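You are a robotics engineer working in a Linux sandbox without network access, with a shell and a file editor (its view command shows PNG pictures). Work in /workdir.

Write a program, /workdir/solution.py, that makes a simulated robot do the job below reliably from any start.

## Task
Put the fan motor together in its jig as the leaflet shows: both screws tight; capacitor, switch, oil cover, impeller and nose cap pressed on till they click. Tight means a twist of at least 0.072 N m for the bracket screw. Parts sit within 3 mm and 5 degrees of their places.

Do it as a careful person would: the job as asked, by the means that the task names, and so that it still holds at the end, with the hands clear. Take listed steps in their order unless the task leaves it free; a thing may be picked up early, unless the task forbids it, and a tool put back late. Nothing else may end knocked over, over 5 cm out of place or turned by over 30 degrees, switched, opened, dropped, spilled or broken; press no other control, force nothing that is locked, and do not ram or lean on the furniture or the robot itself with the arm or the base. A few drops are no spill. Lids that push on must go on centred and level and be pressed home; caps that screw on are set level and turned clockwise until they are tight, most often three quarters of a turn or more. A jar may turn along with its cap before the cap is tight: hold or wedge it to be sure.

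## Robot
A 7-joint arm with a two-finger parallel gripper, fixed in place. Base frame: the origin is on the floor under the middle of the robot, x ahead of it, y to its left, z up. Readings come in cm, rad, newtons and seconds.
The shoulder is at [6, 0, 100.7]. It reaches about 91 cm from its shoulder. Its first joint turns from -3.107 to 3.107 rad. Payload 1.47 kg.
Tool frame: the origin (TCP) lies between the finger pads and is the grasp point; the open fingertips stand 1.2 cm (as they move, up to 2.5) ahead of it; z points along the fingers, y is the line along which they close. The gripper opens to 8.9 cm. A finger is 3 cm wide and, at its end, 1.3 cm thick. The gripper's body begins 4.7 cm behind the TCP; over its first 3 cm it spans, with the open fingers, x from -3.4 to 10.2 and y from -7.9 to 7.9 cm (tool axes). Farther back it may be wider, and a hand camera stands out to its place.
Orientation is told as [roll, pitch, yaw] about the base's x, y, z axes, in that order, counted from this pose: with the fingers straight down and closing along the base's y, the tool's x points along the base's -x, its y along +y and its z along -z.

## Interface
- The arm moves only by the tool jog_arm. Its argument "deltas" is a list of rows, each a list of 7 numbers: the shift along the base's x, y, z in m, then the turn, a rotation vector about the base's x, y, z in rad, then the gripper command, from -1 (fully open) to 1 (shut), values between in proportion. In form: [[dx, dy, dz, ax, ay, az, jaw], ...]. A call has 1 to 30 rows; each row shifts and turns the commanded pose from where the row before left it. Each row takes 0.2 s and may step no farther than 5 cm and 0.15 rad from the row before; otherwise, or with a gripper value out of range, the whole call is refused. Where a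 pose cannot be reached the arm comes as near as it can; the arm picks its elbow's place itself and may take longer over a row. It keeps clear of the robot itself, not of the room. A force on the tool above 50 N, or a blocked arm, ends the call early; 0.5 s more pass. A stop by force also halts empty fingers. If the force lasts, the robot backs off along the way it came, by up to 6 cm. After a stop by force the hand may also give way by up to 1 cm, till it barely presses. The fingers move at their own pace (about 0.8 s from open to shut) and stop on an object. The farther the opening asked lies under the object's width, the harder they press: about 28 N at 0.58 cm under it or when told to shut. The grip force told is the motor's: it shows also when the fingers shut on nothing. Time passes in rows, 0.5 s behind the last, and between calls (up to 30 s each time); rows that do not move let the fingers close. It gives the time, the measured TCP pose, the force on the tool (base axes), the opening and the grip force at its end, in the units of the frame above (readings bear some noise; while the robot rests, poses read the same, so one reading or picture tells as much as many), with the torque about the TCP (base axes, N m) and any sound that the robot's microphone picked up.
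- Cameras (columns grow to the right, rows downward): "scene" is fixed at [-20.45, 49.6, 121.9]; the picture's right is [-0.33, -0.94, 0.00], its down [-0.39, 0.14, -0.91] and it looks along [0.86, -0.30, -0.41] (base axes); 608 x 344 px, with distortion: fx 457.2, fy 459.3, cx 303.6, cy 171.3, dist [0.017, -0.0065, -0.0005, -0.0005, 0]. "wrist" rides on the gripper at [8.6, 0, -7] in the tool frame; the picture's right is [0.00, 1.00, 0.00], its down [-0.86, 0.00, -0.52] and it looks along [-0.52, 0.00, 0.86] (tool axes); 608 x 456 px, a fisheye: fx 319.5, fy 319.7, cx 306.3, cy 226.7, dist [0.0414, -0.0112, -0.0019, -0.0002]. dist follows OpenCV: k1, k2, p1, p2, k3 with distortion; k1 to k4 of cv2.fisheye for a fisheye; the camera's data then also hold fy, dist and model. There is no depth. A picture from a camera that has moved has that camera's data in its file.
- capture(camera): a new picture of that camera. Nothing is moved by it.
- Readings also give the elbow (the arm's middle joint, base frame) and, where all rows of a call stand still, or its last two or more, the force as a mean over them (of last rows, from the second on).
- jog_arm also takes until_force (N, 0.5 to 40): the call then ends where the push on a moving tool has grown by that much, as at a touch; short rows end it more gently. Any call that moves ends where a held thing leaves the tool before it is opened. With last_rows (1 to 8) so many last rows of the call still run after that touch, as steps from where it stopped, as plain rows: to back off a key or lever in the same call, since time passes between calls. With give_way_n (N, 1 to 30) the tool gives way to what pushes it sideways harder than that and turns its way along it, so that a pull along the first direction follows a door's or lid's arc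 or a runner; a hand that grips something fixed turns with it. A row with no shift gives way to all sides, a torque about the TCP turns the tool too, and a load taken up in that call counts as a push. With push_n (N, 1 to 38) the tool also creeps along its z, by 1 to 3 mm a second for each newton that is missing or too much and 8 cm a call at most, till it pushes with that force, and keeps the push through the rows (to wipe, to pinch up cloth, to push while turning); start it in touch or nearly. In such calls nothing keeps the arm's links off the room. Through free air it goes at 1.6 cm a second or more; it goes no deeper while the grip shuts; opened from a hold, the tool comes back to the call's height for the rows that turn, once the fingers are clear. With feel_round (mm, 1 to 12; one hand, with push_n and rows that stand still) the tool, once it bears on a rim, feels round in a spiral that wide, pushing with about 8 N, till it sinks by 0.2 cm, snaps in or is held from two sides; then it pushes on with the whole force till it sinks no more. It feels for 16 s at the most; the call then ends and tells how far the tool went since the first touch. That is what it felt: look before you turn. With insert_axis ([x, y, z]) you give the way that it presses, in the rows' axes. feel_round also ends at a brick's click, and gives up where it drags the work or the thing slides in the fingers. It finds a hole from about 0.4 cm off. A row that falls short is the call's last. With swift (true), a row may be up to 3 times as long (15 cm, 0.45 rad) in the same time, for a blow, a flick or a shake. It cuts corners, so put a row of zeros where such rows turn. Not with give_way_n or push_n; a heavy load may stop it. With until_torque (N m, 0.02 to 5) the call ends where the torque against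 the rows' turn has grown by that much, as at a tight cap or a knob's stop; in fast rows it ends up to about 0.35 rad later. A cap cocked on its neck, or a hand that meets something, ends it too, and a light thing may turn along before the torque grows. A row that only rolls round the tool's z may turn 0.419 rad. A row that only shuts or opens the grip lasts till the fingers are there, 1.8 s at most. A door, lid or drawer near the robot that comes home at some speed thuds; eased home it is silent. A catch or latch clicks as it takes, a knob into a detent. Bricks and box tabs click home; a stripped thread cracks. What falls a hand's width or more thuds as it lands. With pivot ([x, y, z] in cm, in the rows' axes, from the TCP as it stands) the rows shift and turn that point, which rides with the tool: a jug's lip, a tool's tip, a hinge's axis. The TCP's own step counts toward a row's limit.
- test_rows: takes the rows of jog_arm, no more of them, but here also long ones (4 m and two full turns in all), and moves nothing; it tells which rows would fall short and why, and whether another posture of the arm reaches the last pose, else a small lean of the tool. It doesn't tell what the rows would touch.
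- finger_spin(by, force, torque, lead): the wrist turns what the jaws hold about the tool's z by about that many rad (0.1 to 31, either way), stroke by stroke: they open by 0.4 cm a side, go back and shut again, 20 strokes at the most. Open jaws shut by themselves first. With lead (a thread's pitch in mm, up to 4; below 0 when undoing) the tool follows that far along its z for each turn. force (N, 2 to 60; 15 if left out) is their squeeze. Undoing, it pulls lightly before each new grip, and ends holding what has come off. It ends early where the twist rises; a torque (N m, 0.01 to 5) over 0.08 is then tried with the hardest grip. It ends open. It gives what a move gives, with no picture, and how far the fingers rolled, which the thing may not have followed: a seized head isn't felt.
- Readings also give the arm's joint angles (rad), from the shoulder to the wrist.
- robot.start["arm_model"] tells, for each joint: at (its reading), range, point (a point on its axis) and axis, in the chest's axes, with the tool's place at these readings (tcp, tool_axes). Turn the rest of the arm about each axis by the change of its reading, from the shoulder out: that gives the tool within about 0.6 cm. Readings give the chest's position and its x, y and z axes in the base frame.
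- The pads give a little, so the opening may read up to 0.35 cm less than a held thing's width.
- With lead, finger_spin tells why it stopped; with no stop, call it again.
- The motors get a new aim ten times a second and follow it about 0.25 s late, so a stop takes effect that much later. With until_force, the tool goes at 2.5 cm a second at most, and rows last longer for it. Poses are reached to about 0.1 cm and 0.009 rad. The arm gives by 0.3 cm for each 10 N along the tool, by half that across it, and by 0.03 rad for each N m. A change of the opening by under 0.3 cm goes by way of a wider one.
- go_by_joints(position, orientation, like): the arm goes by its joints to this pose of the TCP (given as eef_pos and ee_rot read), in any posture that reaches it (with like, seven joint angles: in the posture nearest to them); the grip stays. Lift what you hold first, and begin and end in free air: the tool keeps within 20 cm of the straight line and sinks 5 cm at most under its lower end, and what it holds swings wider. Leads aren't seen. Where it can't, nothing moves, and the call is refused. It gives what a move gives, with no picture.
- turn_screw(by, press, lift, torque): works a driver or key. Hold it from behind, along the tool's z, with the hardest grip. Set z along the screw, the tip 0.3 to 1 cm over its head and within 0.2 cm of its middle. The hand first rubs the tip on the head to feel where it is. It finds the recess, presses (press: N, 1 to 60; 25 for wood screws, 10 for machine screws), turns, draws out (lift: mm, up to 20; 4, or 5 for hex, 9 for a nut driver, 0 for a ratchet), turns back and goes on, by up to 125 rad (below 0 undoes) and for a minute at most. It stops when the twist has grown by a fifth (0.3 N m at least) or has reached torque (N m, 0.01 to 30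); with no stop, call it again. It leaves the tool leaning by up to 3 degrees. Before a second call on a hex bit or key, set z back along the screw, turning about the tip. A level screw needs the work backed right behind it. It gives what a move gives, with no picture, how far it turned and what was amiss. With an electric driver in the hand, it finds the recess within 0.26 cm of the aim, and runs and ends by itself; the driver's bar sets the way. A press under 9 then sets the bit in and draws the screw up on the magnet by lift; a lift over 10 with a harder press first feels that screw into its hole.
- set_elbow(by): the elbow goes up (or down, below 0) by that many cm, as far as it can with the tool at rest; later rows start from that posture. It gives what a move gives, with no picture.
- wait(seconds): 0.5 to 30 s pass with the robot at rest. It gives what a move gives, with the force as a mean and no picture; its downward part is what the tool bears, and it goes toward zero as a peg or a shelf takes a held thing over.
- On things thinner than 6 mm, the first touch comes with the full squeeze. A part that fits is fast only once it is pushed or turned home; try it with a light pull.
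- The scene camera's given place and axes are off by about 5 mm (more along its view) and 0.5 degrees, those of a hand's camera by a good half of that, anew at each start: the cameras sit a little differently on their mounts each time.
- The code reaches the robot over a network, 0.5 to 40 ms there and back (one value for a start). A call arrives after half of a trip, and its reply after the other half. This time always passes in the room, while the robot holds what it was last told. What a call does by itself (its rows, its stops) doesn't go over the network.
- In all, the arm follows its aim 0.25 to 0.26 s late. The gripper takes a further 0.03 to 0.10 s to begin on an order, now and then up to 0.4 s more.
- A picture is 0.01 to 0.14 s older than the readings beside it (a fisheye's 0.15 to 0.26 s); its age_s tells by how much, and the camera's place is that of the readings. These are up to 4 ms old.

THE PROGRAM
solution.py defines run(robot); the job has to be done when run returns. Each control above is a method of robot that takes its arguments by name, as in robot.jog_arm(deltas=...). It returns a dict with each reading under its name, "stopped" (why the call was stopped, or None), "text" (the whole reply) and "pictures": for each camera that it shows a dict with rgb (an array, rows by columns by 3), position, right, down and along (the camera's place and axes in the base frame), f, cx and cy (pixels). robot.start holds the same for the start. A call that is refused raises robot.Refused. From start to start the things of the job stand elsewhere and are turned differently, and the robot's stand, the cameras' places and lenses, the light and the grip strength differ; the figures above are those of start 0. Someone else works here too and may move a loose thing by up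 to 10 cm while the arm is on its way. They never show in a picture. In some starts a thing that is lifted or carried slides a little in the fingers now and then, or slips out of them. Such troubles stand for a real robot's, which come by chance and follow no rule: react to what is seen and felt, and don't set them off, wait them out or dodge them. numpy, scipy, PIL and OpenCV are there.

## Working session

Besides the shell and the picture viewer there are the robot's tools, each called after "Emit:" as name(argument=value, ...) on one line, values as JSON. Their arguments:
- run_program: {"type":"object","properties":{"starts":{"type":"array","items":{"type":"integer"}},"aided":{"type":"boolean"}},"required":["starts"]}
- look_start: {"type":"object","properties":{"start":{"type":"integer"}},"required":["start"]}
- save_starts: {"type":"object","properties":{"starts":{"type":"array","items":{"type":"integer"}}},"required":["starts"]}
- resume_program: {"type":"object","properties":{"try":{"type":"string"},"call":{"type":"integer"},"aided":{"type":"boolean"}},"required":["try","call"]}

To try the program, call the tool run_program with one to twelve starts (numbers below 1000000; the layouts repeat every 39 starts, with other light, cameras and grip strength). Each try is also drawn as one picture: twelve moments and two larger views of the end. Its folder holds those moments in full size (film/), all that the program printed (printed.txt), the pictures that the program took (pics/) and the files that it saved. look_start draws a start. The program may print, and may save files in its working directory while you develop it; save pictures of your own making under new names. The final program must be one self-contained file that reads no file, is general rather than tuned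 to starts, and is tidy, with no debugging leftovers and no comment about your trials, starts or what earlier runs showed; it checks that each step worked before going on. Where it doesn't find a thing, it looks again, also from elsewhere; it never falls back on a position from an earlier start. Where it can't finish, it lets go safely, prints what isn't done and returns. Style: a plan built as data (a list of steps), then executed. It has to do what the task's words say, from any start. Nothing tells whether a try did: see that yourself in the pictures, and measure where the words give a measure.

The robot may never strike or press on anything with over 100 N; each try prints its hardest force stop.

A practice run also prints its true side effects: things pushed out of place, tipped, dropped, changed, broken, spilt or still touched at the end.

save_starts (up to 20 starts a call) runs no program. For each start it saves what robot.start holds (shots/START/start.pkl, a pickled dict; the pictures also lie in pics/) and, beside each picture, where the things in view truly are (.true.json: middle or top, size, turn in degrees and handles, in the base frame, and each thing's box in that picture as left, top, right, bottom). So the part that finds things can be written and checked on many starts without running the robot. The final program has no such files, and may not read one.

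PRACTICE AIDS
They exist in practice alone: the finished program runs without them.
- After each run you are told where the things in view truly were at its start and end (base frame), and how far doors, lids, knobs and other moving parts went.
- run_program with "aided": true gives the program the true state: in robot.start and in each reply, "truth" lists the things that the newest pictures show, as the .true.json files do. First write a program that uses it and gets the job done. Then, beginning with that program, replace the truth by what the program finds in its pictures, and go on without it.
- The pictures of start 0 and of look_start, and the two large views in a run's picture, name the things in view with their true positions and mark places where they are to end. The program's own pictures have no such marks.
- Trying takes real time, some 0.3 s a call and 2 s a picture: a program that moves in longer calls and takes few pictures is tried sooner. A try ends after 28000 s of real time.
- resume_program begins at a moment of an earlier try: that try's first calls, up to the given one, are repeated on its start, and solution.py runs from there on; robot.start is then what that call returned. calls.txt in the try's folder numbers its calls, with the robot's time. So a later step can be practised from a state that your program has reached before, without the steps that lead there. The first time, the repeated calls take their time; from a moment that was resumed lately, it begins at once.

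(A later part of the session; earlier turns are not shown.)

```bash
cd /workdir && cat src/70_cell.py
```

```text
# ---------------------------------------------------------------- looking and getting about

# Views of the whole bench: the spot in the jig's axes, the distance, and the hand's bearing and tilt in degrees.
SURVEY = [((u, v), 28, 90, 20) for u, v in ((-21, -2), (-7, -2), (7, -2), (21, -2), (21, 15), (7, 15), (-7, 15), (-21, 15))]
SURVEY += [((3, 3), 25, 180, 0), ((14, 5), 25, 0, 10), ((3, 3), 25, 90, 50)]
WHOLE_BENCH = (-33, 32.5, -14, 28)
SURE = 0.3


class Cell:
    """What is known of the bench and of the things on it."""

    def __init__(self, robot):
        self.arm, self.chance = Arm(robot), np.random.default_rng(0)
        self.mount, self.green, self.room = np.eye(4), None, None
        self.things, self.fitted, self.reliefs = {}, [], {}
        self.seen = []                          # the views of the last close look
        self.held, self.hold = None, None       # the thing in the hand, and its pose in the tool's axes

    @property
    def bench(self):
        return self.room.bench

    @property
    def loose(self):
        return [t for t in self.things.values() if t.name in LOOSE and t not in self.fitted and t is not self.held]

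    def others(self, *without):
        return [t for t in self.things.values() if t not in without and t is not self.held]

    def relief(self, *without):
        """The heights of all that is known, but for some things and the one in the hand."""
        things = self.others(*without)
        key = id(self.room), b"".join(thing.pose.tobytes() for thing in things)
        if key not in self.reliefs:
            self.reliefs = {**dict(list(self.reliefs.items())[-3:]), key: self.room.adding(things)}
        return self.reliefs[key]

    # ---- getting about

    def clear(self, tools, joints, margin=1.2, high=True):
        """Which of the arm's poses keep a margin from everything? Kept high, an empty hand also
        clears whatever may have been moved into its way."""
        points, relief = hand_points(round(self.arm.opening, 1))[::2], self.relief()
        if self.held:
            points = np.r_[points, apply(self.hold, self.held.kind.shape.skin(0.5))]
        free = relief.headroom(tools, points, margin) > margin
        free &= relief.headroom(np.eye(4), self.arm.chain.link_points(joints)) > 0.3
        if high and not self.held:
            tallest = max([apply(t.pose, t.kind.shape.skin(0.5))[:, 2].max() for t in self.loose] + [TABLE])
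            floor = tallest + 0.7 if "rotor" in self.things else TABLE + 12
            free &= apply(tools, points[::4])[..., 2].min(1) > floor
        return free

    def lifts(self, tool, joints):
        """Free poses that a straight move from a pose reaches, upward, inward and more upright: (cost, pose, joints)."""
        lean = turn_between(np.eye(3), shortest_turn(tool[:3, 2], -EZ))
        rise, pull, right = lattice([0, 1.5, 3.5, 6, 9, 13, 18, 24], [0, 2.5, 7], [0, 0.5][:1 + (norm(lean) > 0.5)]).T
        inward = unit((apply(self.bench, (-2, -12, 0)) - tool[:3, 3]) * (1, 1, 0))
        tools = pose(tool[:3, 3] + np.outer(rise, EZ) + np.outer(pull, inward), turn(np.outer(right, lean)) @ tool[:3, :3])
        angles, easy = self.arm.chain.solve(tools, joints)
        easy &= (np.abs(angles - joints).max(1) < 1.2) & self.clear(tools, angles)
        for i in np.flatnonzero(easy & (pull + right > 0)):
            shares = fractions(rise[i] + pull[i] + 10 * right[i], 0.7)
            easy[i] = self.clear(between(tool, tools[i], shares), joints + np.outer(shares, angles[i] - joints), 0.1, False).all()
        return [(rise[i] + 1.5 * pull[i] + 16 * right[i], tools[i], angles[i]) for i in np.flatnonzero(easy)]

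    def swing_is_clear(self, start, end):
        joints = np.linspace(start, end, 3 + int(np.abs(end - start).max() / 0.04))
        tools = self.arm.chain.forward(joints)[0]
        places = tools[:, :3, 3]
        return (places[:, 2].min() > places[[0, -1], 2].min() - 4
                and norm(places - np.linspace(places[0], places[-1], len(places))).max() < 17
                and self.clear(tools[::4], joints[::4]).all() and self.clear(tools, joints).all())

    def route(self, start, goal):
        """The lowest way between two poses of the arm: where it leaves the one, and comes down to the other."""
        ways = sorted(product(self.lifts(*start), self.lifts(*goal)), key=lambda way: way[0][0] + way[1][0])
        return next(((up, down) for up, down in ways[:150] if self.swing_is_clear(up[2], down[2])), None)

    def travel(self, goal):
        """Goes to a pose, over all that stands between."""
        arm = self.arm
        (joints,), (easy,) = arm.chain.solve(goal[None])
        if not easy:
            raise Trouble("a pose is out of reach")
        here, there = (arm.aim, arm.joints), (goal, joints)
        legs = [self.route(here, there)]
        for u, v, z in ((-2, -6, 22), (-8, -12, 30)):
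            if None in legs:
                hub = self.bench @ pose((u, v, z), aimed(90 * DEG, 0.0))
                hub = hub, arm.chain.solve(hub[None])[0][0]
                legs = [self.route(here, hub), self.route(hub, there)]
        if None in legs:
            raise Trouble("there is no free way to a pose")
        for (rise, up, _), (_, down, angles) in legs:
            if rise:
                arm.jog(up)
            arm.swing(down, angles)
        if not np.allclose(goal, arm.aim) and arm.jog(goal, 0.5, until_force=6):
            raise Trouble("the hand met something on its way down")

    # ---- looking

    def view(self):
        view = View(self.arm.picture(), self.arm.tool, self.arm.opening, self.mount)
        if self.green is not None:
            view.paint(self.bench, self.green, self.room.leaflet)
        return view

    def look_at(self, point, distance, manner=None, unlike=(), without=()):
        """A view of a point: in a manner (bearing, tilt), or else aslant and unlike some other views."""
        bearing, tilt, further = lattice(np.arange(24) * 15 * DEG, np.arange(-25, 66, 15) * DEG, [1, 1.15, 1.35, 1.6]).T
        axes = aimed(bearing + heading(self.bench), tilt)
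        rays = axes @ LENS[:3, :3] @ unit([0, -0.2, 1])
        tools = pose(point - rays * (distance * further)[:, None] - axes @ LENS[:3, 3], axes)
        if manner:
            costs = np.abs(wrap(bearing - manner[0] * DEG)) + 2 * np.abs(tilt - manner[1] * DEG)
        else:
            sight = point + 0.3 * EZ - rays[:, None] * np.arange(0.6, 14, 0.3)[:, None]
            costs = 1.5 * np.abs(np.arccos(-rays[:, 2]) - 30 * DEG) + 0.3 * np.abs(tilt)
            costs += 2 * (self.relief(*without).headroom(np.eye(4), sight, 0.3) < 0)
            costs += sum(5 * (rays @ unit(point - view.eye) - 0.72).clip(0) for view in unlike)
        joints, easy = self.arm.chain.solve(tools)
        costs += 3 * (further - 1) + 0.08 * np.abs(joints - self.arm.joints).max(1)
        order = np.argsort(costs)
        order = order[(easy & (np.abs(joints[:, 6]) < 2.7))[order]]
        for i in order[self.clear(tools[order], joints[order], 1.6)][:5]:
            if self.route((self.arm.aim, self.arm.joints), (tools[i], joints[i])) or i != order[0]:
                self.travel(tools[i])
                return self.view()
        raise Trouble("a spot cannot be looked at")

    def look_round(self, point, distance, count=2, without=()):
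        views = []
        for _ in range(count):
            views.append(self.look_at(point, distance, unlike=views, without=without))
        return views

    def survey(self, turned=0):
        return [self.look_at(apply(self.bench, (*spot, 0)), distance, (bearing + turned, tilt))
                for spot, distance, bearing, tilt in SURVEY]

    def learn_bench(self):
        """Finds the bench, its fixtures and the leaflet, and the hand camera's true place. Returns the views."""
        shoulder, leaflet = self.arm.chain.shoulder, (25, 0, 0)
        bench, _ = find_bench([View(self.arm.picture("scene"))], np.zeros(2), 85, 1.0, np.arange(0, 360, 3) * DEG)
        self.room, views = Relief.of_room(bench, shoulder, leaflet, doubt=1), []
        for half, looks in ((8, lambda: [self.look_at(apply(self.bench, (2, 0, 0)), 36, (90, 20))]), (2, self.survey)):
            views += looks()
            yaws = heading(bench) + np.arange(-6, 7) * half * 0.2 * DEG
            bench, match = find_bench(views, bench[:2, 3], half, 0.4, yaws)
            if match < 1:
                raise Trouble("the jig is not to be seen")
            self.room = Relief.of_room(bench, shoulder, leaflet, doubt=1.5)
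        fixtures = [Thing(name, kind, bench @ pose((*place, 0))) for name, (kind, place) in FIXTURES.items()]
        for fixture in fixtures:
            fit([fixture], views, fixtures, (1, 1, 0, 0, 0, 0.1), (8, 6, 6, 4, 4, 3))
        self.mount = calibrate(fixtures, views, fixtures, self.mount, (4, 3, 3, 2, 2, 1.5, 1, 1))
        self.things, bench = {fixture.name: fixture for fixture in fixtures}, fixtures[0].pose
        self.green = bench_green(views, bench)
        self.room = Relief.of_room(bench, shoulder, find_leaflet(views, bench, self.green))
        for view in views:
            view.paint(bench, self.green, self.room.leaflet)
        return views

    # ---- finding

    def ground(self, thing=None):
        """What loose things may rest on."""
        firm = [t for t in self.others(thing) if t.name in FIXTURES or t.kind is SCREWDRIVER or t in self.fitted]
        return Relief(self.bench, self.room.leaflet).adding(firm)

    def area_round(self, point, radius):
        u, v, _ = apply(inverse(self.bench), point)
        return u - radius, u + radius, v - radius, v + radius

    def candidates(self, name, views, area):
        """Where a thing may be: the best fit at each of several places, the best first."""
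        old, places = self.things.get(name), []
        for score, thing in find(name, LOOSE[name], views, self.others(old), self.ground(old), area, self.chance):
            if all(norm(thing.middle - other.middle) > 1.5 for _, other in places):
                places.append((score, thing))
        return places

    def take_stock(self, views):
        """Finds the loose things: first those that are plain to see, then the rest by a closer look."""
        for name in LOOSE:
            found = self.candidates(name, views, WHOLE_BENCH)
            best, rival = [*(score for score, _ in found), 0, 0][:2]
            if best > (0.36 if LOOSE[name] is SCREW else min(SURE, max(0.13, 2 * rival))):
                self.things[name] = found[0][1]
        for name in LOOSE:
            if name not in self.things:
                self.search(name, views, WHOLE_BENCH)

    def examine(self, thing):
        """Looks closely where a thing is thought to be, and fits it anew. Tells whether it is there."""
        known = self.things.get(thing.name)
        views = self.look_round(thing.middle, 17 + 0.6 * thing.kind.size, without=[known])
        same = Thing(thing.name, thing.kind, thing.pose)
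        found = [(1.03 * settle(same, views, self.others(known), self.ground(known)), same)]
        found += self.candidates(thing.name, views, self.area_round(thing.middle, thing.kind.size + 2.5))
        score, best = max(found, key=first)
        if score < (0.5 if thing.kind is SCREWDRIVER else 0.8) * SURE:
            return False
        self.things.setdefault(thing.name, thing).pose = best.pose
        self.seen = views
        return True

    def search(self, name, views, area):
        """Examines the places in an area where a thing may be, till it is found."""
        return any(self.examine(thing) for _, thing in self.candidates(name, views, area)[:4])

    def locate(self, name):
        """Makes sure of where a thing is; if it has gone, looks round its place, then all over the bench."""
        thing = self.things.get(name)
        if thing and (self.examine(thing) or self.search(name, self.look_round(thing.middle * (1, 1, 0) + TABLE * EZ, 28, 3),
                                                         self.area_round(thing.middle, 16))):
            return thing
        for turned in (-45, 45):
            if self.search(name, self.survey(turned), WHOLE_BENCH):
                return self.things[name]
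        raise Trouble(f"the {name} is not to be found")

    def gone(self, thing, views):
        """Do the views show that a thing is not where it was?"""
        spots = apply(thing.pose, thing.kind.probes[0])
        views = [view for view in best_views(thing, views) if norm(view.eye - thing.middle) < 36
                 and len(view.unhidden(spots, self.others(thing))) > 0.5 * len(spots)]
        return bool(views) and colour_match(thing, views, self.others(thing)) < 0.13
```

```bash
cd /workdir && cat src/80_work.py src/90_plan.py
```

```text
# ---------------------------------------------------------------- handling parts

@dataclass(frozen=True)
class Step:
    """Puts a part on the motor. Its place is told from another part's axis and from the jig's plate."""
    part: str
    on: str
    place: tuple
    depth: float                # how far above its place it first meets the motor
    drop: float = 0.0           # how far above its place it is let go
    shaft: float = None         # down to this height it follows the rotor's shaft, however that leans
    finish: str = None          # "click" or "tighten"
    snug: float = 0.0           # from this height above its place it takes a push
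    straddle: float = 0.0       # the fingers' opening for pressing it


PLATE = TABLE + 1.2
SCREW_TRAVEL, TIGHT = 0.5, 0.075
PECKS = np.concatenate([np.zeros((2, 3))] + [radius * ring(np.arange(count) * step * DEG) for radius, count, step in
                                             ((0.06, 3, 120), (0.11, 6, 60), (0.18, 8, 135), (0.26, 9, 160))])


class Hands:
    """Takes parts, carries them and sets them down."""

    def __init__(self, cell):
        self.cell, self.arm = cell, cell.arm
        self.transfer, self.down = None, EZ     # how the part was taken, and which way was down in the tool's axes

    def site(self, kind, place, without, fits=FITS):
        if kind.reversible and place[2, 2] < -0.5:
            place = place @ pose(kind.middle, turn(np.pi * EY)) @ pose(-kind.middle)
        return Site(kind, place, self.cell.relief(*without), self.arm.chain, fits)

    def pick(self, thing, transfer):
        """Takes a thing as a transfer tells, after a last look from just above it."""
        cell, arm, fit_, width = self.cell, self.arm, transfer.fits[0], transfer.grips.width
        thing.pose, grip = transfer.poses[0], transfer.grip @ pose(fit_.aside * EY)
        arm.grip(fit_.opening(width))
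        cell.travel(thing.pose @ grip @ pose(-2.5 * EZ))
        view = cell.view()
        share = fit([thing], [view], cell.others(thing), (0.04, 0.04, 0, 0, 0, 0.02), (5, 4, 3, 3), worth=6)
        if cell.gone(thing, [view]) or share < 0.15:
            raise Trouble(f"the {thing.name} has moved")
        goal = thing.pose @ grip
        if arm.jog(goal, 0.15, until_force=4) and norm(arm.tool[:3, 3] - goal[:3, 3]) > 0.15:
            raise Trouble(f"the fingers met something beside the {thing.name}")
        arm.trim(goal, 0.06, 2)
        hold = inverse(arm.tool) @ thing.pose
        hold[1, 3] = inverse(transfer.grip)[1, 3]
        arm.grip(0)
        if not width - 0.45 - 0.7 * transfer.grips.endwise < arm.opening < width + 0.2 or arm.opening < 0.12:
            raise Trouble(f"the fingers did not close on the {thing.name}")
        cell.held, cell.hold, self.transfer, self.down = thing, hold, transfer, -arm.tool[2, :3]
        if arm.jog(shifted(arm.aim, 2.5 * EZ), 0.3, until_force=12):
            raise Trouble(f"the {thing.name} is stuck")
        self.check_hold(0.2 if fit_.aside else 0.05)

    def check_hold(self, doubt=0.05):
        """Looks how the part sits in the fingers: as it did, or slid down between them, or swung round."""
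        cell, view = self.cell, self.cell.view()
        thing, tool = cell.held, self.arm.tool
        pinch, across = apply(tool, EZ * (fingertip(self.arm.opening) - 0.5)), tool[:3, 1]

        def tried(slack, down=-EZ, slide=0.0, twist=0.0):
            down = unit(down - across * (down @ across))
            trial = Thing(thing.name, thing.kind, nudged(tool @ cell.hold, np.r_[down * slide, twist * across], pinch))
            axes = np.c_[cross(across, down), across, down]
            return fit([trial], [view], cell.others(), slack, (6, 5, 4, 3, 3, 3), axes, pinch, 6), trial.pose

        steady = tried((doubt, 0.05, 0.01, 0, 0, 0.015))
        slid = max((tried((0.03, 0.05, 0.3, 0, 0, 0.015), down, slide)
                    for down in (-EZ, tool[:3, :3] @ self.down) for slide in (0.3, 0.7, 1.1)), key=first)
        swung = max((tried((0.1, 0.05, 0.3, 0.01, 0.2, 0.03), -EZ, *start)
                     for start in product((0, 0.5), (-0.5, -0.2, 0.2, 0.5))), key=first)
        share, place = slid if slid[0] > 1.25 * steady[0] else steady
        firm = share > max(0.25, 0.6 * swung[0]) and self.arm.opening > 0.12
        cell.hold, self.down = inverse(tool) @ (place if firm else swung[1]), -tool[2, :3]
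        return firm

    def height_over(self, place):
        return (self.arm.tool @ self.cell.hold)[2, 3] - place[2, 3]

    def let_go(self, opening):
        """Opens the fingers and draws them back."""
        cell, arm = self.cell, self.arm
        cell.held.pose, cell.held = arm.tool @ cell.hold, None
        arm.grip(opening)
        arm.jog(arm.aim @ pose(-2.5 * EZ), 0.5)

    def set_down(self, place, opening):
        """Sets the held part on the bench."""
        cell, arm = self.cell, self.arm
        cell.travel(shifted(place, 2 * EZ) @ inverse(cell.hold))
        self.check_hold()
        arm.jog(shifted(place, 0.5 * EZ) @ inverse(cell.hold), 0.3, until_force=4)
        if not arm.jog(shifted(arm.aim, -1.2 * EZ), 0.06, until_force=2.5):
            raise Trouble(f"the {cell.held.name} did not meet the bench")
        self.let_go(opening)

    def set_aside(self):
        """Sets the held part down on a free stretch of the bench: as it can lie, or else as it is held."""
        cell, grips, index = self.cell, self.transfer.grips, np.array([self.transfer.index])
        for rests in (None, [(self.arm.tool @ inverse(self.transfer.grip))[:3, :3]]):
            for sites in spare_sites(cell.held.kind, cell.relief(), self.arm.chain, rests=rests):
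                cost, which, fit_, site = min(((*site.best(grips, index)[:, 0], site) for site in sites),
                                              key=first, default=(np.inf, 0, 0, None))
                if cost < np.inf:
                    return self.set_down(site.poses[int(which)], FITS[int(fit_)].opening(grips.width))
        raise Trouble(f"there is no place to put the {cell.held.name} down")

    def push(self, force, depth):
        """Pushes down with a force, by a depth at most. Returns how far the hand sank."""
        before = self.arm.tool[2, 3]
        self.arm.jog(shifted(self.arm.aim, -EZ * (depth + 0.03 * force)), 0.06, until_force=force)
        return before - self.arm.tool[2, 3]

    def lower(self, path, step):
        """Lowers the held part along a path of its poses, feeling round wherever it bears too early."""
        cell, arm, end, clicks = self.cell, self.arm, path[-1], self.arm.clicks
        tools = [place @ inverse(cell.hold) for place in path]
        if not step.drop:
            tools.append(shifted(tools[-1], -0.45 * EZ))
        heights = [tool[2, 3] for tool in tools][::-1]
        offset, centre, lowest, pecks = 0 * EZ, 0 * EZ, np.inf, 0
        arm.jog(tools[0], 0.3, until_force=4)
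        arm.trim(tools[0])
        while pecks < len(PECKS):
            ahead = [tool for tool in tools if tool[2, 3] < arm.aim[2, 3] - 0.02]
            touched = any(arm.jog(shifted(tool, offset), 0.08, until_force=3) for tool in ahead)
            height = self.height_over(end)
            if step.snug and height < step.snug and arm.clicks == clicks:
                if self.push(9, height + 0.2) > 0.17 or height < 0.25:
                    if arm.clicks == clicks:
                        self.push(20, self.height_over(end) + 0.4)
                    if arm.clicks > clicks or step.shaft is not None:
                        return
                    break
            if not touched or height < 0.17 or arm.clicks > clicks:
                return
            if height < lowest - 0.25:
                centre, lowest, pecks = offset, height, 0
            rise = 0.3 if step.snug else 0.18
            offset, pecks, z = centre + PECKS[pecks], pecks + 1, arm.tool[2, 3] + rise
            again = pose([np.interp(z, heights, [tool[i, 3] for tool in tools][::-1]) for i in (0, 1)] + [z], tools[0][:3, :3])
            arm.jog(shifted(arm.aim, rise * EZ))
            arm.jog(shifted(again, offset))
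            arm.trim(shifted(again, offset), 0.035, 1)
        raise Trouble(f"the {step.part} does not go in")

    def upright_pose(self, point, opening, without, bearings):
        """A pose for the upright hand with its fingertips at a point, with the most room round it."""
        tools = pose(point + EZ * fingertip(opening), aimed(np.array(bearings), 0.0))
        joints, easy = self.arm.chain.solve(tools)
        room = sum(self.cell.relief(*without).headroom(tools, hand_points(opening), margin) > -0.05 for margin in (0, 0.3, 0.8))
        merit = np.where(easy & (np.abs(joints[:, 6]) < 2.1), room - 0.1 * np.abs(joints[:, 6]), -9)
        if merit.max() < 0.5:
            raise Trouble("the hand has no room over the motor")
        return tools[merit.argmax()]

    def press(self, thing, step, seat):
        """Presses a part from above till it clicks. Tells whether it did."""
        arm, clicks, opening = self.arm, self.arm.clicks, step.straddle
        skin = thing.kind.shape.skin(0.1)
        top = apply(seat, EZ * skin[np.abs(skin[:, 1]) >= opening / 2, 2].max())
        bearings = heading(self.cell.things["foot bracket"].pose) + np.arange(4) * 90 * DEG
        goal = self.upright_pose(top, opening, [thing, self.cell.things["rotor"]][:1 + (not opening)], bearings)
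        arm.grip(opening)
        self.cell.travel(shifted(goal, (thing.pose[2, 3] - seat[2, 3] + 1.5) * EZ))
        arm.trim(arm.aim)
        arm.jog(shifted(goal, -0.5 * EZ), 0.08, until_force=3)
        for force in (18, 28, 38):
            if arm.clicks == clicks:
                self.push(force, thing.pose[2, 3] - seat[2, 3] + 0.3)
                arm.jog(shifted(arm.tool, 0.3 * EZ))
        arm.jog(shifted(arm.aim, 2 * EZ))
        return arm.clicks > clicks

    def tighten(self, screw):
        """Turns a screw with the fingertips, stroke by stroke, till it resists. Tells whether it did."""
        cell, arm, opening = self.cell, self.arm, 1.6
        bracket = cell.things["top bracket"]
        top = apply(bracket.pose, 1.33 * EZ)[2]
        head = apply(screw.pose, 1.8 * EZ)
        middle = self.upright_pose(np.r_[head[:2], top], opening, [screw], heading(bracket.pose) + np.array([0, np.pi]))
        back, forth = (middle @ pose(yaw=angle * DEG) for angle in (-45, 45))
        arm.grip(opening + 0.6)
        cell.travel(shifted(middle, 2 * EZ))
        arm.trim(shifted(middle, 2 * EZ))
        if not arm.jog(shifted(middle, -0.4 * EZ), 0.07, until_force=3) or arm.tool[2, 3] > middle[2, 3] + 0.3:
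            raise Trouble(f"the fingers do not come down beside the {screw.name}")
        lift = (arm.tool[2, 3] + 0.05 - middle[2, 3]) * EZ
        back, forth, resisted = shifted(back, lift), shifted(forth, lift), 0

        def stroke(**manner):
            arm.jog(back)
            arm.trim(back, 0.05, 2)
            arm.grip(0)
            if not 0.45 < arm.opening < 1.1:
                raise Trouble(f"the fingers lost the {screw.name}")
            stopped = arm.jog(forth, **manner)
            arm.grip(opening)
            return stopped

        for _ in range(40):
            resisted = resisted + 1 if stroke(until_torque=TIGHT) else 0
            if resisted == 2:
                stroke(twist_step=0.07, until_torque=2 * TIGHT)
                break
        arm.jog(shifted(arm.aim, 3 * EZ), 0.5)
        return resisted == 2


# ---------------------------------------------------------------- the assembly

class Assembly:
    """Carries out steps, each till it is seen to be done."""

    def __init__(self, robot):
        self.cell = Cell(robot)
        self.arm, self.hands = self.cell.arm, Hands(self.cell)
        self.shunned, self.clicked = {}, set()      # grips that failed, and parts that were heard to click

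    def seat(self, step):
        things = self.cell.things
        yaw = heading(things["jig" if step.on == "jig" else "foot bracket"].pose)
        return pose((*things[step.on].pose[:2, 3], PLATE), yaw=yaw) @ pose(step.place)

    def path(self, step, axes):
        """A part's poses on its way down to where it is let go."""
        seat, heights = self.seat(step), [step.depth + 0.35, step.drop]
        if step.shaft is not None:
            heights[1:1] = [h for h in (step.shaft, step.shaft - 0.4) if h > step.drop]
        path = []
        for height in heights:
            place = seat[:3, 3] + height * EZ
            if step.shaft is not None and height >= step.shaft:
                foot, axis = self.cell.things["rotor"].pose[:3, [3, 2]].T
                place = foot + axis * (place[2] - foot[2]) / axis[2]
            path.append(pose(place, axes))
        return path

    def plan(self, thing, step, without=()):
        """The next transfer for a part, as if some things were not there, and whether it ends on the motor."""
        start = self.hands.site(thing.kind, thing.pose, [thing, *without], FITS + DRAWING_FITS)
        seat = self.hands.site(thing.kind, shifted(self.seat(step), step.drop * EZ), [thing, *without])
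        return plan_transfer(thing.kind, start, seat, self.shunned.get(thing.name, ()))

    def plan_removal(self, thing, avoided):
        """A transfer that takes a thing to a free stretch of the bench, away from some points."""
        start = self.hands.site(thing.kind, thing.pose, [thing], FITS + DRAWING_FITS)
        for sites in spare_sites(thing.kind, self.cell.relief(), self.arm.chain, avoided):
            best = Transfer()
            for site in sorted(sites, key=lambda site: abs(site.poses[0, 2, 2] - start.poses[0, 2, 2]))[:12]:
                found = best_transfer(thing.kind, start, site, best.cost - 0.3, self.shunned.get(thing.name, ()))
                best = found if found.grips else best
            if best.grips:
                return best
        return Transfer()

    def obstacle(self, thing, step, cost):
        """A loose thing whose removal makes a part's transfer possible or much easier, or None."""
        cell, spots = self.cell, np.array([thing.middle, self.seat(step)[:3, 3]])
        near = [(norm((other.middle - spots)[:, :2]).min() - 0.5 * other.kind.size, other) for other in cell.loose
                if other is not thing and other.kind in FACES]
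        near = [other for gap, other in sorted(near, key=first) if gap < 12]
        if not near or self.plan(thing, step, near)[0].cost > min(cost - 1.5, 99):
            return None
        movable = []
        for other in near[:5]:
            if self.plan_removal(other, spots).grips:
                movable.append(other)
                if self.plan(thing, step, [other])[0].cost < min(cost - 1.5, 99):
                    return other
        return movable[0] if movable and cost == np.inf else None

    def carry_aside(self, thing, transfer):
        self.take(thing, transfer)
        self.hands.set_down(transfer.poses[1], transfer.fits[1].opening(transfer.grips.width))

    def take(self, thing, transfer):
        try:
            self.hands.pick(thing, transfer)
        except Trouble:
            self.shunned.setdefault(thing.name, []).append(transfer.grip)
            raise

    def fetch(self, step):
        """Makes the next move that brings a part nearer to its place. Tells whether it was put there."""
        cell = self.cell
        thing = cell.locate(step.part)
        for other in [other for other in cell.loose if other is not thing and cell.gone(other, cell.seen)]:
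            cell.locate(other.name)
        seat, bare = self.seat(step), Relief(cell.bench, cell.room.leaflet)
        obstacle = next((other for other in cell.loose if other is not thing and norm(other.middle - seat[:3, 3]) < 16
                         and bare.adding([other]).headroom(seat, thing.kind.shape.skin(0.3), 0.3) < 0), None)
        transfer, direct = (Transfer(), False) if obstacle else self.plan(thing, step)
        if not obstacle and transfer.cost > 4.5:
            obstacle = self.obstacle(thing, step, transfer.cost)
        if obstacle:
            avoided = np.array([thing.middle, seat[:3, 3]])
            thing = cell.locate(obstacle.name)
            transfer, direct = self.plan_removal(thing, avoided), False
        if not transfer.grips:
            raise Trouble(f"there is no way to take the {thing.name}")
        if not direct:
            self.carry_aside(thing, transfer)
            return False
        self.take(thing, transfer)
        self.put_on(thing, step, transfer)
        return True

    def put_on(self, thing, step, transfer):
        """Brings the held part down on its place and lets it go."""
        cell, arm, hands = self.cell, self.arm, self.hands
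        path = self.path(step, transfer.poses[1][:3, :3])
        cell.travel(shifted(path[0], 1.2 * EZ) @ inverse(cell.hold))
        if not hands.check_hold():
            raise Trouble(f"the {thing.name} does not sit in the fingers as it should")
        clicks = arm.clicks
        hands.lower(path, step)
        if arm.clicks > clicks:
            self.clicked.add(thing)
        hands.let_go(transfer.fits[1].opening(transfer.grips.width))

    def inspect(self, step):
        """Looks at the motor from two sides. Returns how far above its place the step's part sits, or None."""
        cell, thing = self.cell, self.cell.things[step.part]
        seat, earlier = self.seat(step), [t for t in cell.fitted if t is not thing]
        views = cell.look_round(apply(seat, thing.kind.middle), 19, without=[thing, *earlier])
        if earlier:
            foot, before = earlier[0], earlier[0].pose
            fit([foot], views, cell.others(), (0.15, 0.15, 0, 0, 0, 0.03))
            for part in earlier[1:]:
                part.pose = foot.pose @ inverse(before) @ part.pose
                if part.kind is ROTOR:
                    fit([part], views, cell.others(), (0.03, 0.03, 0, 0.05, 0.05, 0), (6, 4, 3, 2, 1.5, 1), about=part.pose[:3, 3])
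                else:
                    fit([part], views, cell.others(), (0.05, 0.05, 0, 0, 0, 0.01), (2, 1.5, 1))
        seat, trials = self.seat(step), []
        spin = heading(thing.pose) if not thing.kind.folds else heading(seat) + np.round(
            (heading(thing.pose) - heading(seat)) * thing.kind.folds / (2 * np.pi)) * 2 * np.pi / thing.kind.folds
        for height in np.arange(-SCREW_TRAVEL * (step.finish == "tighten"), step.depth + 0.3, 0.5):
            trial = Thing(thing.name, thing.kind, pose(seat[:3, 3] + height * EZ, yaw=spin))
            share = fit([trial], views, cell.others(thing), (0.15, 0.15, 0.3, 0.05, 0.05, 0.05), (5, 4, 3, 2, 1.5, 1))
            trials.append((share * colour_match(trial, views, cell.others(thing)), trial))
        score, trial = max(trials, key=first)
        cell.seen = views
        if score < 0.12:
            return None
        thing.pose = trial.pose
        off = inverse(seat) @ thing.pose
        askew = norm(off[:2, 3]) > 0.3 or off[2, 2] < np.cos(8 * DEG)
        return None if askew else off[2, 3]

    def finish(self, step):
        """Checks a part that has been let go on the motor and makes it fast. Tells whether it is done."""
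        cell, thing = self.cell, self.cell.things[step.part]
        height = self.inspect(step)
        if height is None or height > max(0.35, step.snug):
            if thing in cell.fitted:
                cell.fitted.remove(thing)
            return False
        if thing not in cell.fitted:
            cell.fitted.append(thing)
        if step.finish == "click" and (thing not in self.clicked or height > 0.35):
            if self.hands.press(thing, step, self.seat(step)):
                self.clicked.add(thing)
            return False
        if step.finish == "tighten":
            return self.hands.tighten(thing) and (self.inspect(step) or 0) < 0.2 - SCREW_TRAVEL
        return True

    def recover(self):
        """Frees the hand after trouble."""
        cell, arm = self.cell, self.arm
        arm.call("wait", seconds=1.0)
        if cell.held and arm.opening > 0.12:
            self.hands.set_aside()
            return
        if cell.held:
            place = arm.tool @ cell.hold
            cell.held.pose = shifted(place, -EZ * cell.relief().headroom(place, cell.held.kind.shape.skin(0.3)))
            cell.held = None
        arm.grip(arm.opening + 0.8)
        arm.jog(arm.aim @ pose(-2 * EZ), 0.5)

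    def carry_out(self, step):
        cell, troubles = self.cell, 0
        for _ in range(14):
            try:
                if troubles and cell.held:
                    self.recover()
                thing = cell.things.get(step.part)
                if (thing in cell.fitted or self.fetch(step)) and self.finish(step):
                    return
            except Trouble as trouble:
                troubles += 1
                print(f"{step.part}: {trouble}")
                if troubles > 6:
                    raise
                if not cell.held:
                    self.recover()
        raise Trouble(f"the {step.part} will not stay in its place")

    def stand_clear(self):
        """Puts down what the hand holds and takes the hand away from the bench."""
        cell, arm = self.cell, self.arm
        if cell.held:
            with suppress(Trouble):
                self.recover()
        with suppress(Trouble):
            if cell.held:
                arm.jog(shifted(arm.aim, -EZ * ((arm.tool @ cell.hold)[2, 3] - TABLE)), 0.2, until_force=3)
                self.hands.let_go(arm.opening + 0.8)
            if cell.room:
                cell.travel(cell.bench @ pose((-2, -6, 24), aimed(90 * DEG, 0.0)))


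# ---------------------------------------------------------------- the plan

PLAN = [
    Step("foot bracket", "jig", (0, 0, 0), 0.6),
    Step("switch", "foot bracket", (0, 4.6, 0.6), 0.7, finish="click", snug=0.95, straddle=0.9),
    Step("capacitor", "foot bracket", (0, -4.5, 0.6), 0.7, finish="click", snug=0.95),
    Step("plain bush", "foot bracket", (0, 0, 0.4), 0.8),
    Step("stator", "foot bracket", (0, 0, 1.35), 3.8),
    Step("rotor", "plain bush", (0, 0, 0.45), 4.4),
    Step("spacer", "rotor", (0, 0, 4.3), 6.8, drop=0.7, shaft=2.2),
    Step("top bracket", "foot bracket", (0, 0, 5.1), 6.0, shaft=4.6),
    Step("first screw", "top bracket", (-4, 0, 5.3), 1.15, finish="tighten"),
    Step("second screw", "top bracket", (4, 0, 5.3), 1.15, finish="tighten"),
    Step("flanged bush", "top bracket", (0, 0, 5.55), 5.5, shaft=1.6),
    Step("oil cover", "rotor", (0, 0, 6.45), 4.6, shaft=0, finish="click", snug=1.0, straddle=1.4),
    Step("impeller", "rotor", (0, 0, 7.8), 3.3, shaft=0, finish="click", snug=2.0, straddle=1.0),
    Step("nose cap", "rotor", (0, 0, 10.0), 1.1, shaft=0, finish="click", snug=0.6),
]


def run(robot):
    assembly, left = Assembly(robot), list(PLAN)
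    try:
        assembly.cell.take_stock(assembly.cell.learn_bench())
        while left:
            assembly.carry_out(left[0])
            print(f"{left.pop(0).part}: done")
    except Trouble as trouble:
        print(f"Stopped: {trouble}. Not done: {', '.join(step.part for step in left)}.")
    assembly.stand_clear()
```

```bash
cd /workdir && cat dev/tail.py dev/lib.py dev/vv.py dev/lg.sh dev/build.sh dev/cal.py dev/plan.py dev/det.py dev/par.sh dev/hold.py; ls runs | tail -12
```

```text
# ======== dev logging (not part of the final program)
import pickle as _pk, time as _tm, traceback as _tb, os as _os
np.set_printoptions(suppress=True,precision=2,linewidth=200)
_TN={'foot bracket':'motor foot bracket','stator':'wound stator','spacer':'shaft spacer','top bracket':'motor top bracket','first screw':'bracket screw','second screw':'bracket screw','impeller':'fan impeller','capacitor':'run capacitor','switch':'speed switch','screwdriver':'green cross screwdriver'}
_G={'n':0,'calls':0,'truth':[],'cell':None,'t0':_tm.time()}
_print=print
def _L(*a): _print('  [%d]'%_G['calls'],*a,flush=True,file=open('log.txt','a'))
def print(*a,**k):
    _L('##',*a)
    if not str(a[0]).endswith(': done'): _print(*a,**k)
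def _wrapm(cls,name,after=None,before=None):
    f=getattr(cls,name)
    def g(self,*a,**k):
        if before: before(self,*a,**k)
        r=f(self,*a,**k)
        if after: after(self,r,*a,**k)
        return r
    setattr(cls,name,g)
def _loc(p): return apply(inverse(_G['cell'].bench),p).round(2)
def _err(th,P=None):
    P=th.pose if P is None else P; sk=th.kind.shape.skin(.1); c=apply(P,(sk.min(0)+sk.max(0))/2); T=[t for t in _G['truth'] if t['name']==_TN.get(th.name,th.name)]
    own='tilt %.1f'%(np.arccos(P[2,2].clip(-1,1))/DEG)
    if not T: return own
    t=min(T,key=lambda t:norm(t['centre']-c)); return own+' truth-est %s tilt %s'%((np.array(t['centre'])-c).round(2),t['tilt'])
class _Rb:
    def __init__(s,r): s.r=r; s.start=r.start; s.Refused=r.Refused
    def __getattr__(s,n):
        def f(**k):
            try: x=getattr(s.r,n)(**k); _G['calls']+=1
            except s.r.Refused as e: _L('REFUSED',n,e,_G['cell'].arm.joints.round(2),_G['cell'].arm.tool[:3,3],{a:np.round(b,2) for a,b in k.items() if a!='deltas'}); raise
            if n=='capture': _G['truth']=x.get('truth',[])
            else:
                h=[l for l in x['text'].splitlines() if l.startswith('heard')]
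                if h: _L(h)
                if x['stopped'] and 'asked' not in x['stopped']: _L('STOP',n,x['stopped'])
            return x
        return f
def _snap(tag):
    c=_G['cell']; _pk.dump(dict(mount=c.mount,green=c.green,bench=c.bench,leaflet=c.room.leaflet,things={n:t.pose for n,t in c.things.items()},fitted=[t.name for t in c.fitted],calls=_G['calls'],start={k:v for k,v in _G['start'].items() if k!='pictures'}),open(f'state_{tag}.pkl','wb'))
_pic=Arm.picture
def _picture(self,camera='wrist'):
    p=_pic(self,camera); _G['n']+=1; c=_G['cell']
    ok,buf=cv2.imencode('.png',p['rgb'])
    _pk.dump(dict(picture={**p,'rgb':buf},tool=self.tool,opening=self.opening,truth=_G['truth'],calls=_G['calls'],things={n:t.pose for n,t in c.things.items()},held=c.held and c.held.name,hold=c.hold,fitted=[t.name for t in c.fitted]),open('v%03d.pkl'%_G['n'],'wb')); return p
Arm.picture=_picture
_wrapm(Cell,'__init__',lambda s,r,*a: _G.update(cell=s))
_wrapm(Cell,'take_stock',lambda s,r,*a:(_L('stock',[n for n in LOOSE if n not in s.things],np.round(s.room.leaflet,2),'%.0fs'%(_tm.time()-_G['t0'])),_snap('stock')))
_settle=settle
def settle(*a,**k):
    r=_settle(*a,**k); _G['best']=max(_G.get('best',0),r); return r
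_wrapm(Cell,'examine',lambda s,r,t:_L('examine',t.name,'v%d'%_G['n'],r,'%.2f'%_G['best'],_loc(s.things.get(t.name,t).middle),_err(s.things.get(t.name,t))),lambda s,t:_G.update(best=0))
_wrapm(Cell,'gone',lambda s,r,t,v: r and _L('GONE',t.name,'v%d'%_G['n']))
def _tl(T): return round(float(np.copysign(np.arccos(-T[2,2].clip(-1,1)),T[2,0])/DEG))
_wrapm(Hands,'pick',None,lambda s,t,tr:_L('pick',t.name,'cost %.1f w %.2f'%(tr.cost,tr.grips.width),'tilts',[_tl(p@tr.grip) for p in tr.poses],'gaps',tr.fits[0].gap,tr.fits[0].aside,tr.fits[1].gap,'to',_loc(tr.poses[1][:3,3])))
_fit=fit
def fit(*a,**k):
    r=_fit(*a,**k); _G.setdefault('shares',[]).append(r); return r
def _hold(s,r,*a):
    c=s.cell; d=c.hold@inverse(_G['hold']); T=s.arm.tool; m=c.held.kind.middle
    _L('hold v%d w %.2f'%(_G['n'],s.arm.opening),r,'steady %.2f slid %.2f swung %.2f'%(_G['shares'][0],max(_G['shares'][1:7]),max(_G['shares'][7:])),'moved',(apply(c.hold,m)-apply(_G['hold'],m)).round(2),(turn_between(np.eye(4),d)/DEG).round(1),_err(c.held,T@c.hold))
_wrapm(Hands,'check_hold',_hold,lambda s,*a:(_L('last look %.2f'%_G['shares'][-1]) if a else 0,_G.update(hold=s.cell.hold,shares=[])))
_jog=Arm.jog
def _jog2(s,goal,*a,**k):
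    r=_jog(s,goal,*a,**k)
    if 'end' in _G and k.get('until_force') and r:
        P=s.tool@s.cell_.hold if s.cell_.held else s.tool; _G['touch'].append('%s F%s'%(((P[:3,3]-_G['end'][:3,3])).round(2),np.round(s.reply['wrist_force']).astype(int)))
    if k.get('until_torque'): _G.setdefault('tq',[]).append('%s%d'%('*' if r else '',s.reply['wrist_force'][2]))
    return r
Arm.jog=_jog2
_lower=Hands.lower
def _lower2(s,path,step):
    _G.update(end=path[-1],touch=[]); s.arm.cell_=s.cell
    try: r=_lower(s,path,step); return r
    finally: t=_G['touch']; _G.pop('end'); _L('lower',len(t),'touches',' | '.join(t if len(t)<7 else t[:3]+t[-3:]),'-> %.2f'%s.height_over(path[-1]))
Hands.lower=_lower2
_wrapm(Hands,'tighten',lambda s,r,t:_L('tighten',r,len(_G['tq']),' '.join(_G.pop('tq')[-12:])))
_wrapm(Hands,'push',lambda s,r,f,d:_L('push',f,'%.2f -> sank %.2f'%(d,r)))
_wrapm(Hands,'press',lambda s,r,*a:_L('press',r))
_cm=colour_match
def colour_match(*a):
    r=_cm(*a); _G.setdefault('cm',[]).append(r*_G.get('shares',[0])[-1]); return r
_wrapm(Assembly,'inspect',lambda s,r,st:_L('inspect v%d'%_G['n'],st.part,r if r is None else round(r,2),'score %.2f'%max(_G['cm']),(inverse(s.seat(st))@s.cell.things[st.part].pose)[:3,3].round(2),_err(s.cell.things[st.part]),'foot',_loc(s.cell.things['foot bracket'].pose[:3,3])[:2]),lambda s,st:_G.update(cm=[]))
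_wrapm(Assembly,'carry_out',lambda s,r,st:(_snap(st.part.replace(' ','_')),_L('%.0fs'%(_tm.time()-_G['t0']))))
_run=run
def run(robot):
    _G['start']=robot.start
    cfg=eval(open('/workdir/tmp/resume.txt').read()) if _os.path.exists('/workdir/tmp/resume.txt') else None
    if cfg and robot.start['time']>1:
        S=_pk.load(open(cfg,'rb')); robot.start.update({k:S['start'][k] for k in ('arm_model',)}); _G['calls']=S['calls']
        def learn(c):
            c.mount,c.green=S['mount'],S['green']; c.room=Relief.of_room(S['bench'],c.arm.chain.shoulder,S['leaflet']); K={**LOOSE,**{n:k for n,(k,_) in FIXTURES.items()}}
            c.things={n:Thing(n,K[n],p) for n,p in S['things'].items()}; c.fitted=[c.things[n] for n in S['fitted']]; c.arm.grip(c.arm.opening)
        Cell.learn_bench=learn; Cell.take_stock=lambda c,v:None; PLAN[:]=[s for s in PLAN if s.part not in S['fitted']]
    try: _run(_Rb(robot))
    except Exception: print(_tb.format_exc(limit=-5))
import glob,pickle,sys,time,os,json
for _f in sorted(glob.glob('/workdir/src/*.py')): exec(compile(open(_f).read(),_f,'exec'))
np.set_printoptions(suppress=True,precision=3,linewidth=200)
def grid(ims,cols,out='/workdir/tmp/a.png',scale=1):
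    if scale!=1: ims=[cv2.resize(i,None,fx=scale,fy=scale,interpolation=cv2.INTER_AREA if scale<1 else cv2.INTER_CUBIC) for i in ims]
    h=max(i.shape[0] for i in ims); w=max(i.shape[1] for i in ims)
    S=np.zeros(((len(ims)+cols-1)//cols*h,cols*w,3),np.uint8)
    for k,i in enumerate(ims): S[k//cols*h:k//cols*h+i.shape[0],k%cols*w:k%cols*w+i.shape[1]]=i
    cv2.imwrite(out,S[:,:,::-1])
def toolof(D): return pose(D['eef_pos'],Rotation.from_euler('xyz',D['ee_rot']).as_matrix()@Arm.READINGS)
def viewof(D,mount=np.eye(4)): return View(D['pictures']['wrist'],toolof(D),D['gripper_width'],mount)
def survey(s): return pickle.load(open(sorted(glob.glob(f'/workdir/runs/*_start{s}/survey.pkl'))[-1],'rb'))
S15=[0,1,2,3,4,6,10,13,16,18,20,22,29,33,37]
def loaded(s):
    B,st,out=survey(s); m,fp=pickle.load(open(f'/workdir/tmp/cal{s}.pkl','rb'))
    return [viewof(D,m) for D in out],fp,out
def mosaic(views,J,z=0,box=(-42,38,-16,28),ppc=8):
    us=np.arange(box[0],box[1],1/ppc); vs=np.arange(box[3],box[2],-1/ppc); P=apply(J,lattice(vs,us,[z])[:,[1,0,2]]).reshape(len(vs),len(us),3)
    tot=0;cnt=1e-30
    for v in views:
        im,seen=v.flatten(v.rgb.astype(np.float32),P); w=(seen>.99)*np.exp(-norm((P-v.eye)[...,:2])**2/20.,dtype=np.float64)+(seen>.99)*1e-25; tot=tot+im*w[...,None]; cnt=cnt+w
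    return np.ascontiguousarray((tot/cnt[...,None]).astype(np.uint8))
def use(n): exec(open(f'/workdir/dev/{n}.py').read().rsplit("\nif __name__",1)[0].replace("exec(open('/workdir/dev/lib.py').read())",""),globals())
exec(open('/workdir/dev/lib.py').read())
KINDS={**LOOSE,**{n:k for n,(k,_) in FIXTURES.items()}}
def rundir(r):
    return r if os.path.isdir(r) else sorted(glob.glob(f'/workdir/runs/{r}*'))[-1]
def state(r,tag='stock'):
    r=rundir(r)
    for f in [f'{r}/state_{tag}.pkl']+sorted(glob.glob(f'{r}/state_*.pkl')):
        if os.path.exists(f): return pickle.load(open(f,'rb'))
def vload(r,n,S=None,paint=True):
    r=rundir(r); S=S or state(r); D=pickle.load(open(f'{r}/v%03d.pkl'%n,'rb')); p=dict(D['picture']); p['rgb']=cv2.imdecode(p['rgb'],1)
    v=View(p,D['tool'],D['opening'],S['mount'])
    if paint: v.paint(S['bench'],S['green'],S['leaflet'])
    D['T']={k:Thing(k,KINDS[k],P) for k,P in D['things'].items()}
    if D['held']: D['T'][D['held']].pose=D['tool']@D['hold']
    return v,D
def crop(v,centre,r,size=400,things=(),others=(),raw=True):
    c=v.project(np.asarray(centre,float)); r=int(r*320/norm(centre-v.eye)); k=size/(2*r)
    M=np.array([[k,0,size/2-k*c[0]],[0,k,size/2-k*c[1]]]); im=cv2.warpAffine(v.rgb,M,(size,size),flags=cv2.INTER_CUBIC); r0=im.copy()
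    for t,col in zip(things,[(255,0,255),(0,255,255),(255,255,0),(0,255,0)]*4):
        P=visible_edges(t,v,[o for o in others if o.name!=t.name])[0]
        if len(P):
            for p in v.project(apply(t.pose,P))@M[:,:2].T+M[:,2]: cv2.circle(im,tuple(p.round().astype(int).tolist()),1,col,-1)
    return [r0,im] if raw else [im]
if __name__=='__main__':
    # vv.py run n:name[:radius] ...
    ims=[]; size=int(os.environ.get('SZ',320))
    for a in sys.argv[2:]:
        n,*rest=a.split(':'); v,D=vload(sys.argv[1],int(n),paint=False)
        if not rest: ims.append(cv2.resize(v.rgb,(size,size*3//4),interpolation=cv2.INTER_AREA)); continue
        th=[t for k,t in D['T'].items() if k.startswith(rest[0])][0]
        ims+=crop(v,th.middle,float(rest[1]) if len(rest)>1 else 1.5*th.kind.size,size,[th],D['T'].values(),raw=not os.environ.get('NORAW'))
    grid(ims,int(os.environ.get('COLS',4)))
#!/bin/bash
# compact log: lg.sh run [from-pattern]
d=$(ls -d /workdir/runs/$1* | tail -1); sed -e 's/truth-est/te/g' -e 's/  */ /g' -e 's/-0\. /0 /g;s/-0\.]/0]/g;s/\b0\. /0 /g;s/\b0\./\./g' $d/log.txt | grep -v '## .*done$\|last look\|\] [0-9]*s$' | awk -v p="${2:-.}" '$0~p{f=1} f' | awk '{k=$2 $3; if (k==pk && $2=="push") {n++; next}; if(n){print "   (+" n " pushes)"; n=0}; pk=k; print}' | uniq -f1 | cut -c1-${W:-210}
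#!/bin/bash
cd /workdir; if [ "$1" = final ]; then cat src/*.py > solution.py; else cat src/*.py dev/tail.py > solution.py; fi; python -c "import solution" && wc -l solution.py
exec(open('/workdir/dev/lib.py').read())
def cal(s):
    B,st,out=survey(s); t0=time.time()
    b0,sc0=find_bench([View(st['pictures']['scene'])],np.zeros(2),85,1.,np.arange(-180,180,3)*DEG)
    views=[viewof(D) for D in out]; t1=time.time()
    b,sc=find_bench(views,b0[:2,3],6,.4,heading(b0)+np.arange(-9,9.1,1.5)*DEG); t2=time.time()
    fx=[Thing(n,k,b@pose((*p,0))) for n,(k,p) in FIXTURES.items()]
    for f in fx: fit([f],views,fx,(1,1,0,0,0,.1),(8,6,6,4,4,3))
    m=calibrate(fx,views,fx,np.eye(4),(4,3,3,2,2,1.5,1,1))
    q=[fit([f],views,fx,(1,1,0,0,0,.1),(1,)) for f in fx]; J=inverse(fx[0].pose)
    print(s,'%.2f %.2f'%(sc0,sc),(J@b0)[:2,3].round(1),'%.1f'%(heading(J@b0)/DEG),(J@b)[:2,3].round(1),'yaw %.1f'%(heading(fx[0].pose)/DEG),[(*(J@f.pose)[:2,3].round(2).tolist(),round(float(heading(J@f.pose)/DEG),1)) for f in fx[1:]],m[:3,3].round(2),(turn_between(np.eye(4),m)/DEG).round(2),np.round(q,2),'%.1f %.1f %.1f'%(t1-t0,t2-t1,time.time()-t2))
    pickle.dump((m,[f.pose for f in fx]),open(f'/workdir/tmp/cal{s}.pkl','wb'))
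if __name__=='__main__':
    for s in sys.argv[1:]: cal(int(s))
exec(open('/workdir/dev/lib.py').read())
use('show')
SEATS=[("foot bracket",(0,0,0),0),("plain bush",(0,0,.4),0),("switch",(0,4.6,.6),0),("capacitor",(0,-4.5,.6),0),("stator",(0,0,1.35),0),("rotor",(0,0,.45),0),("spacer",(0,0,4.3),.6),("top bracket",(0,0,5.1),0),("first screw",(-4,0,5.3),0),("second screw",(4,0,5.3),0),("flanged bush",(0,0,5.55),0),("oil cover",(0,0,6.45),0),("impeller",(0,0,7.8),0),("nose cap",(0,0,10),0)]
def plan(s):
    B,st,out=survey(s); known={t.name:t for t in knownof(s)}; leaf=pickle.load(open(f'/workdir/tmp/leaf{s}.pkl','rb'))[0]; J=known['jig'].pose; ch=Chain(st); room=Relief.of_room(J,ch.shoulder,leaf); line=[]; T0=time.time()
    for n,p,drop in SEATS:
        th=known[n]; t0=time.time(); rel=room.adding([t for t in known.values() if t is not th]); seat=J@pose(np.add(p,(0,0,1.2)))
        if th.kind.reversible and th.pose[2,2]<0: th.pose=th.pose@pose(th.kind.middle,turn(np.pi*EY))@pose(-th.kind.middle)
        tr,direct=plan_transfer(th.kind,Site(th.kind,th.pose,rel,ch,FITS+DRAWING_FITS),Site(th.kind,shifted(seat,drop*EZ),rel,ch))
        if tr.grips:
            tl=[np.copysign(np.arccos(-(p@tr.grip)[2,2].clip(-1,1)),(p@tr.grip)[2,0])/DEG for p in tr.poses]
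            if (not direct and n not in('switch','capacitor')) or tr.cost>2.5+direct or time.time()-t0>15 or len(sys.argv)>2: line.append('%s%s c%.1f t%.0f/%.0f g%.2f/%.2f %.0fs'%(n[:4],'' if direct else '>spare',tr.cost,*tl,tr.fits[0].gap+10*tr.fits[0].aside+100*tr.grips.endwise,tr.fits[1].gap,time.time()-t0))
        else: line.append('%s NONE %s %.0fs'%(n[:4],apply(inverse(J),th.middle).round(1),time.time()-t0))
        th.pose=seat
    print(s,'%.0fs'%(time.time()-T0),' | '.join(line),flush=True)
if __name__=='__main__': plan(int(sys.argv[1]))
exec(open('/workdir/dev/lib.py').read())
TN={'foot bracket':'motor foot bracket','stator':'wound stator','spacer':'shaft spacer','top bracket':'motor top bracket','first screw':'bracket screw','second screw':'bracket screw','impeller':'fan impeller','capacitor':'run capacitor','switch':'speed switch','screwdriver':'green cross screwdriver'}
def painted(s):
    views,fp,out=loaded(s); J=fp[0]
    green=bench_green(views,J); leaf=find_leaflet(views,J,green)
    for v in views: v.paint(J,green,leaf)
    return views,fp,out,leaf
def judge(th,T):
    k=th.kind; sk=k.shape.skin(.1); c=apply(th.pose,(sk.min(0)+sk.max(0))/2); t=min([t for t in T if t['name']==TN.get(th.name,th.name)],key=lambda t:norm(t['centre']-c))
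    e=norm(t['centre']-c); tilt=np.arccos(th.pose[2,2].clip(-1,1))/DEG; tilt=min(tilt,180-tilt) if k.reversible else tilt
    bad=(e>.25 or abs(tilt-t['tilt'])>8) and k not in (SCREWDRIVER,IMPELLER) or e>(1.7 if k is IMPELLER else 1)
    return ' [BAD e%.1f t%.0f vs %d]'%(e,tilt,t['tilt']) if bad else ''
def det(s):
    t0=time.time(); views,fp,out,leaf=painted(s); J=fp[0]
    known=[Thing(n,k,p) for (n,(k,_)),p in zip(FIXTURES.items(),fp)]; T=[t for D in out for t in D['truth']]; line=[]; ch=np.random.default_rng(1); rivals=[]
    for floor in (.23,0):
      for n,k in LOOSE.items():
        if n in [x.name for x in known]: continue
        ground=Relief(J,leaf).adding([x for x in known if not x.kind.colours or x.kind is SCREWDRIVER])
        f=find(n,k,views,known,ground,(-33,32.5,-14,leaf[0]+1),ch); sc,th=f[0]
        if sc<floor: continue
        known.append(th)
        far=max([(x,o) for x,o in f if norm(o.middle-th.middle)>1.5]+[(0,None)],key=lambda e:e[0]); alt=max([x for x,o in f if norm(o.middle-th.middle)<1.5 and (abs if k.reversible else float)(o.pose[:3,2]@th.pose[:3,2])<.8]+[0])
        if n=='second screw': rivals=far[1].pose
        b=judge(th,T)
        if b or not floor or sc<.3 or alt>.88*sc or (far[0]>.6*sc and n!='first screw'): line.append('%s%s %.0f/%.0f/%.0f'%(n[:4],'' if floor else '*',100*sc,100*alt,100*far[0])+b)
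    print(s,'%.0fs'%(time.time()-t0),' '.join(line),flush=True)
    pickle.dump([(x.name,x.pose) for x in known],open(f'/workdir/tmp/det{s}.pkl','wb')); pickle.dump((leaf,rivals),open(f'/workdir/tmp/leaf{s}.pkl','wb'))
if __name__=='__main__':
    for s in sys.argv[1:]: det(int(s))
#!/bin/bash
# usage: par.sh script args...  (two processes)
s=$1; shift; export OMP_NUM_THREADS=1 OPENBLAS_NUM_THREADS=1
printf "%s\n" "$@" | xargs -P2 -n1 python $s
exec(open('/workdir/dev/lib.py').read()); use('vv')
exec(open('/workdir/dev/tail.py').read().split('class _Rb')[0])
class O: pass
_f=fit; sh=[]
def fit(*a,**k):
    r=_f(*a,**k); sh.append(r); return r
for r in sys.argv[1:]:
    r=rundir(r); S=state(r); hold=None; last=None
    for f in sorted(glob.glob(r+'/v*.pkl')):
        n=int(f[-7:-4]); D=pickle.load(open(f,'rb'))
        if not D['held']: last=None; continue
        v,D=vload(r,n,S); c=Cell.__new__(Cell); c.arm=O(); c.arm.tool=D['tool']; c.arm.opening=D['opening']; c.things=D['T']; c.held=D['T'][D['held']]; c.view=lambda:v
        if last is None: h=Hands(c); hold=D['hold']; h.down=-D['tool'][2,:3]
        c.hold=hold; h.cell=c; h.arm=c.arm; last=n; _G['truth']=D['truth']; sh.clear(); e0=_err(c.held,D['tool']@hold); ok=h.check_hold(); m=c.held.kind.middle
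        _print(r[-10:],n,D['held'],ok,'%.2f %.2f %.2f'%(sh[0],max(sh[1:7]),max(sh[7:])),(apply(c.hold,m)-apply(hold,m)).round(2),e0[5:],'->',_err(c.held,D['tool']@c.hold)[5:]); hold=c.hold
029_start6
030_start3
031_start18
032_start18
033_start18
034_start18
034_start3
035_start18
035_start3
035_start5
035_start7
036_start3
```

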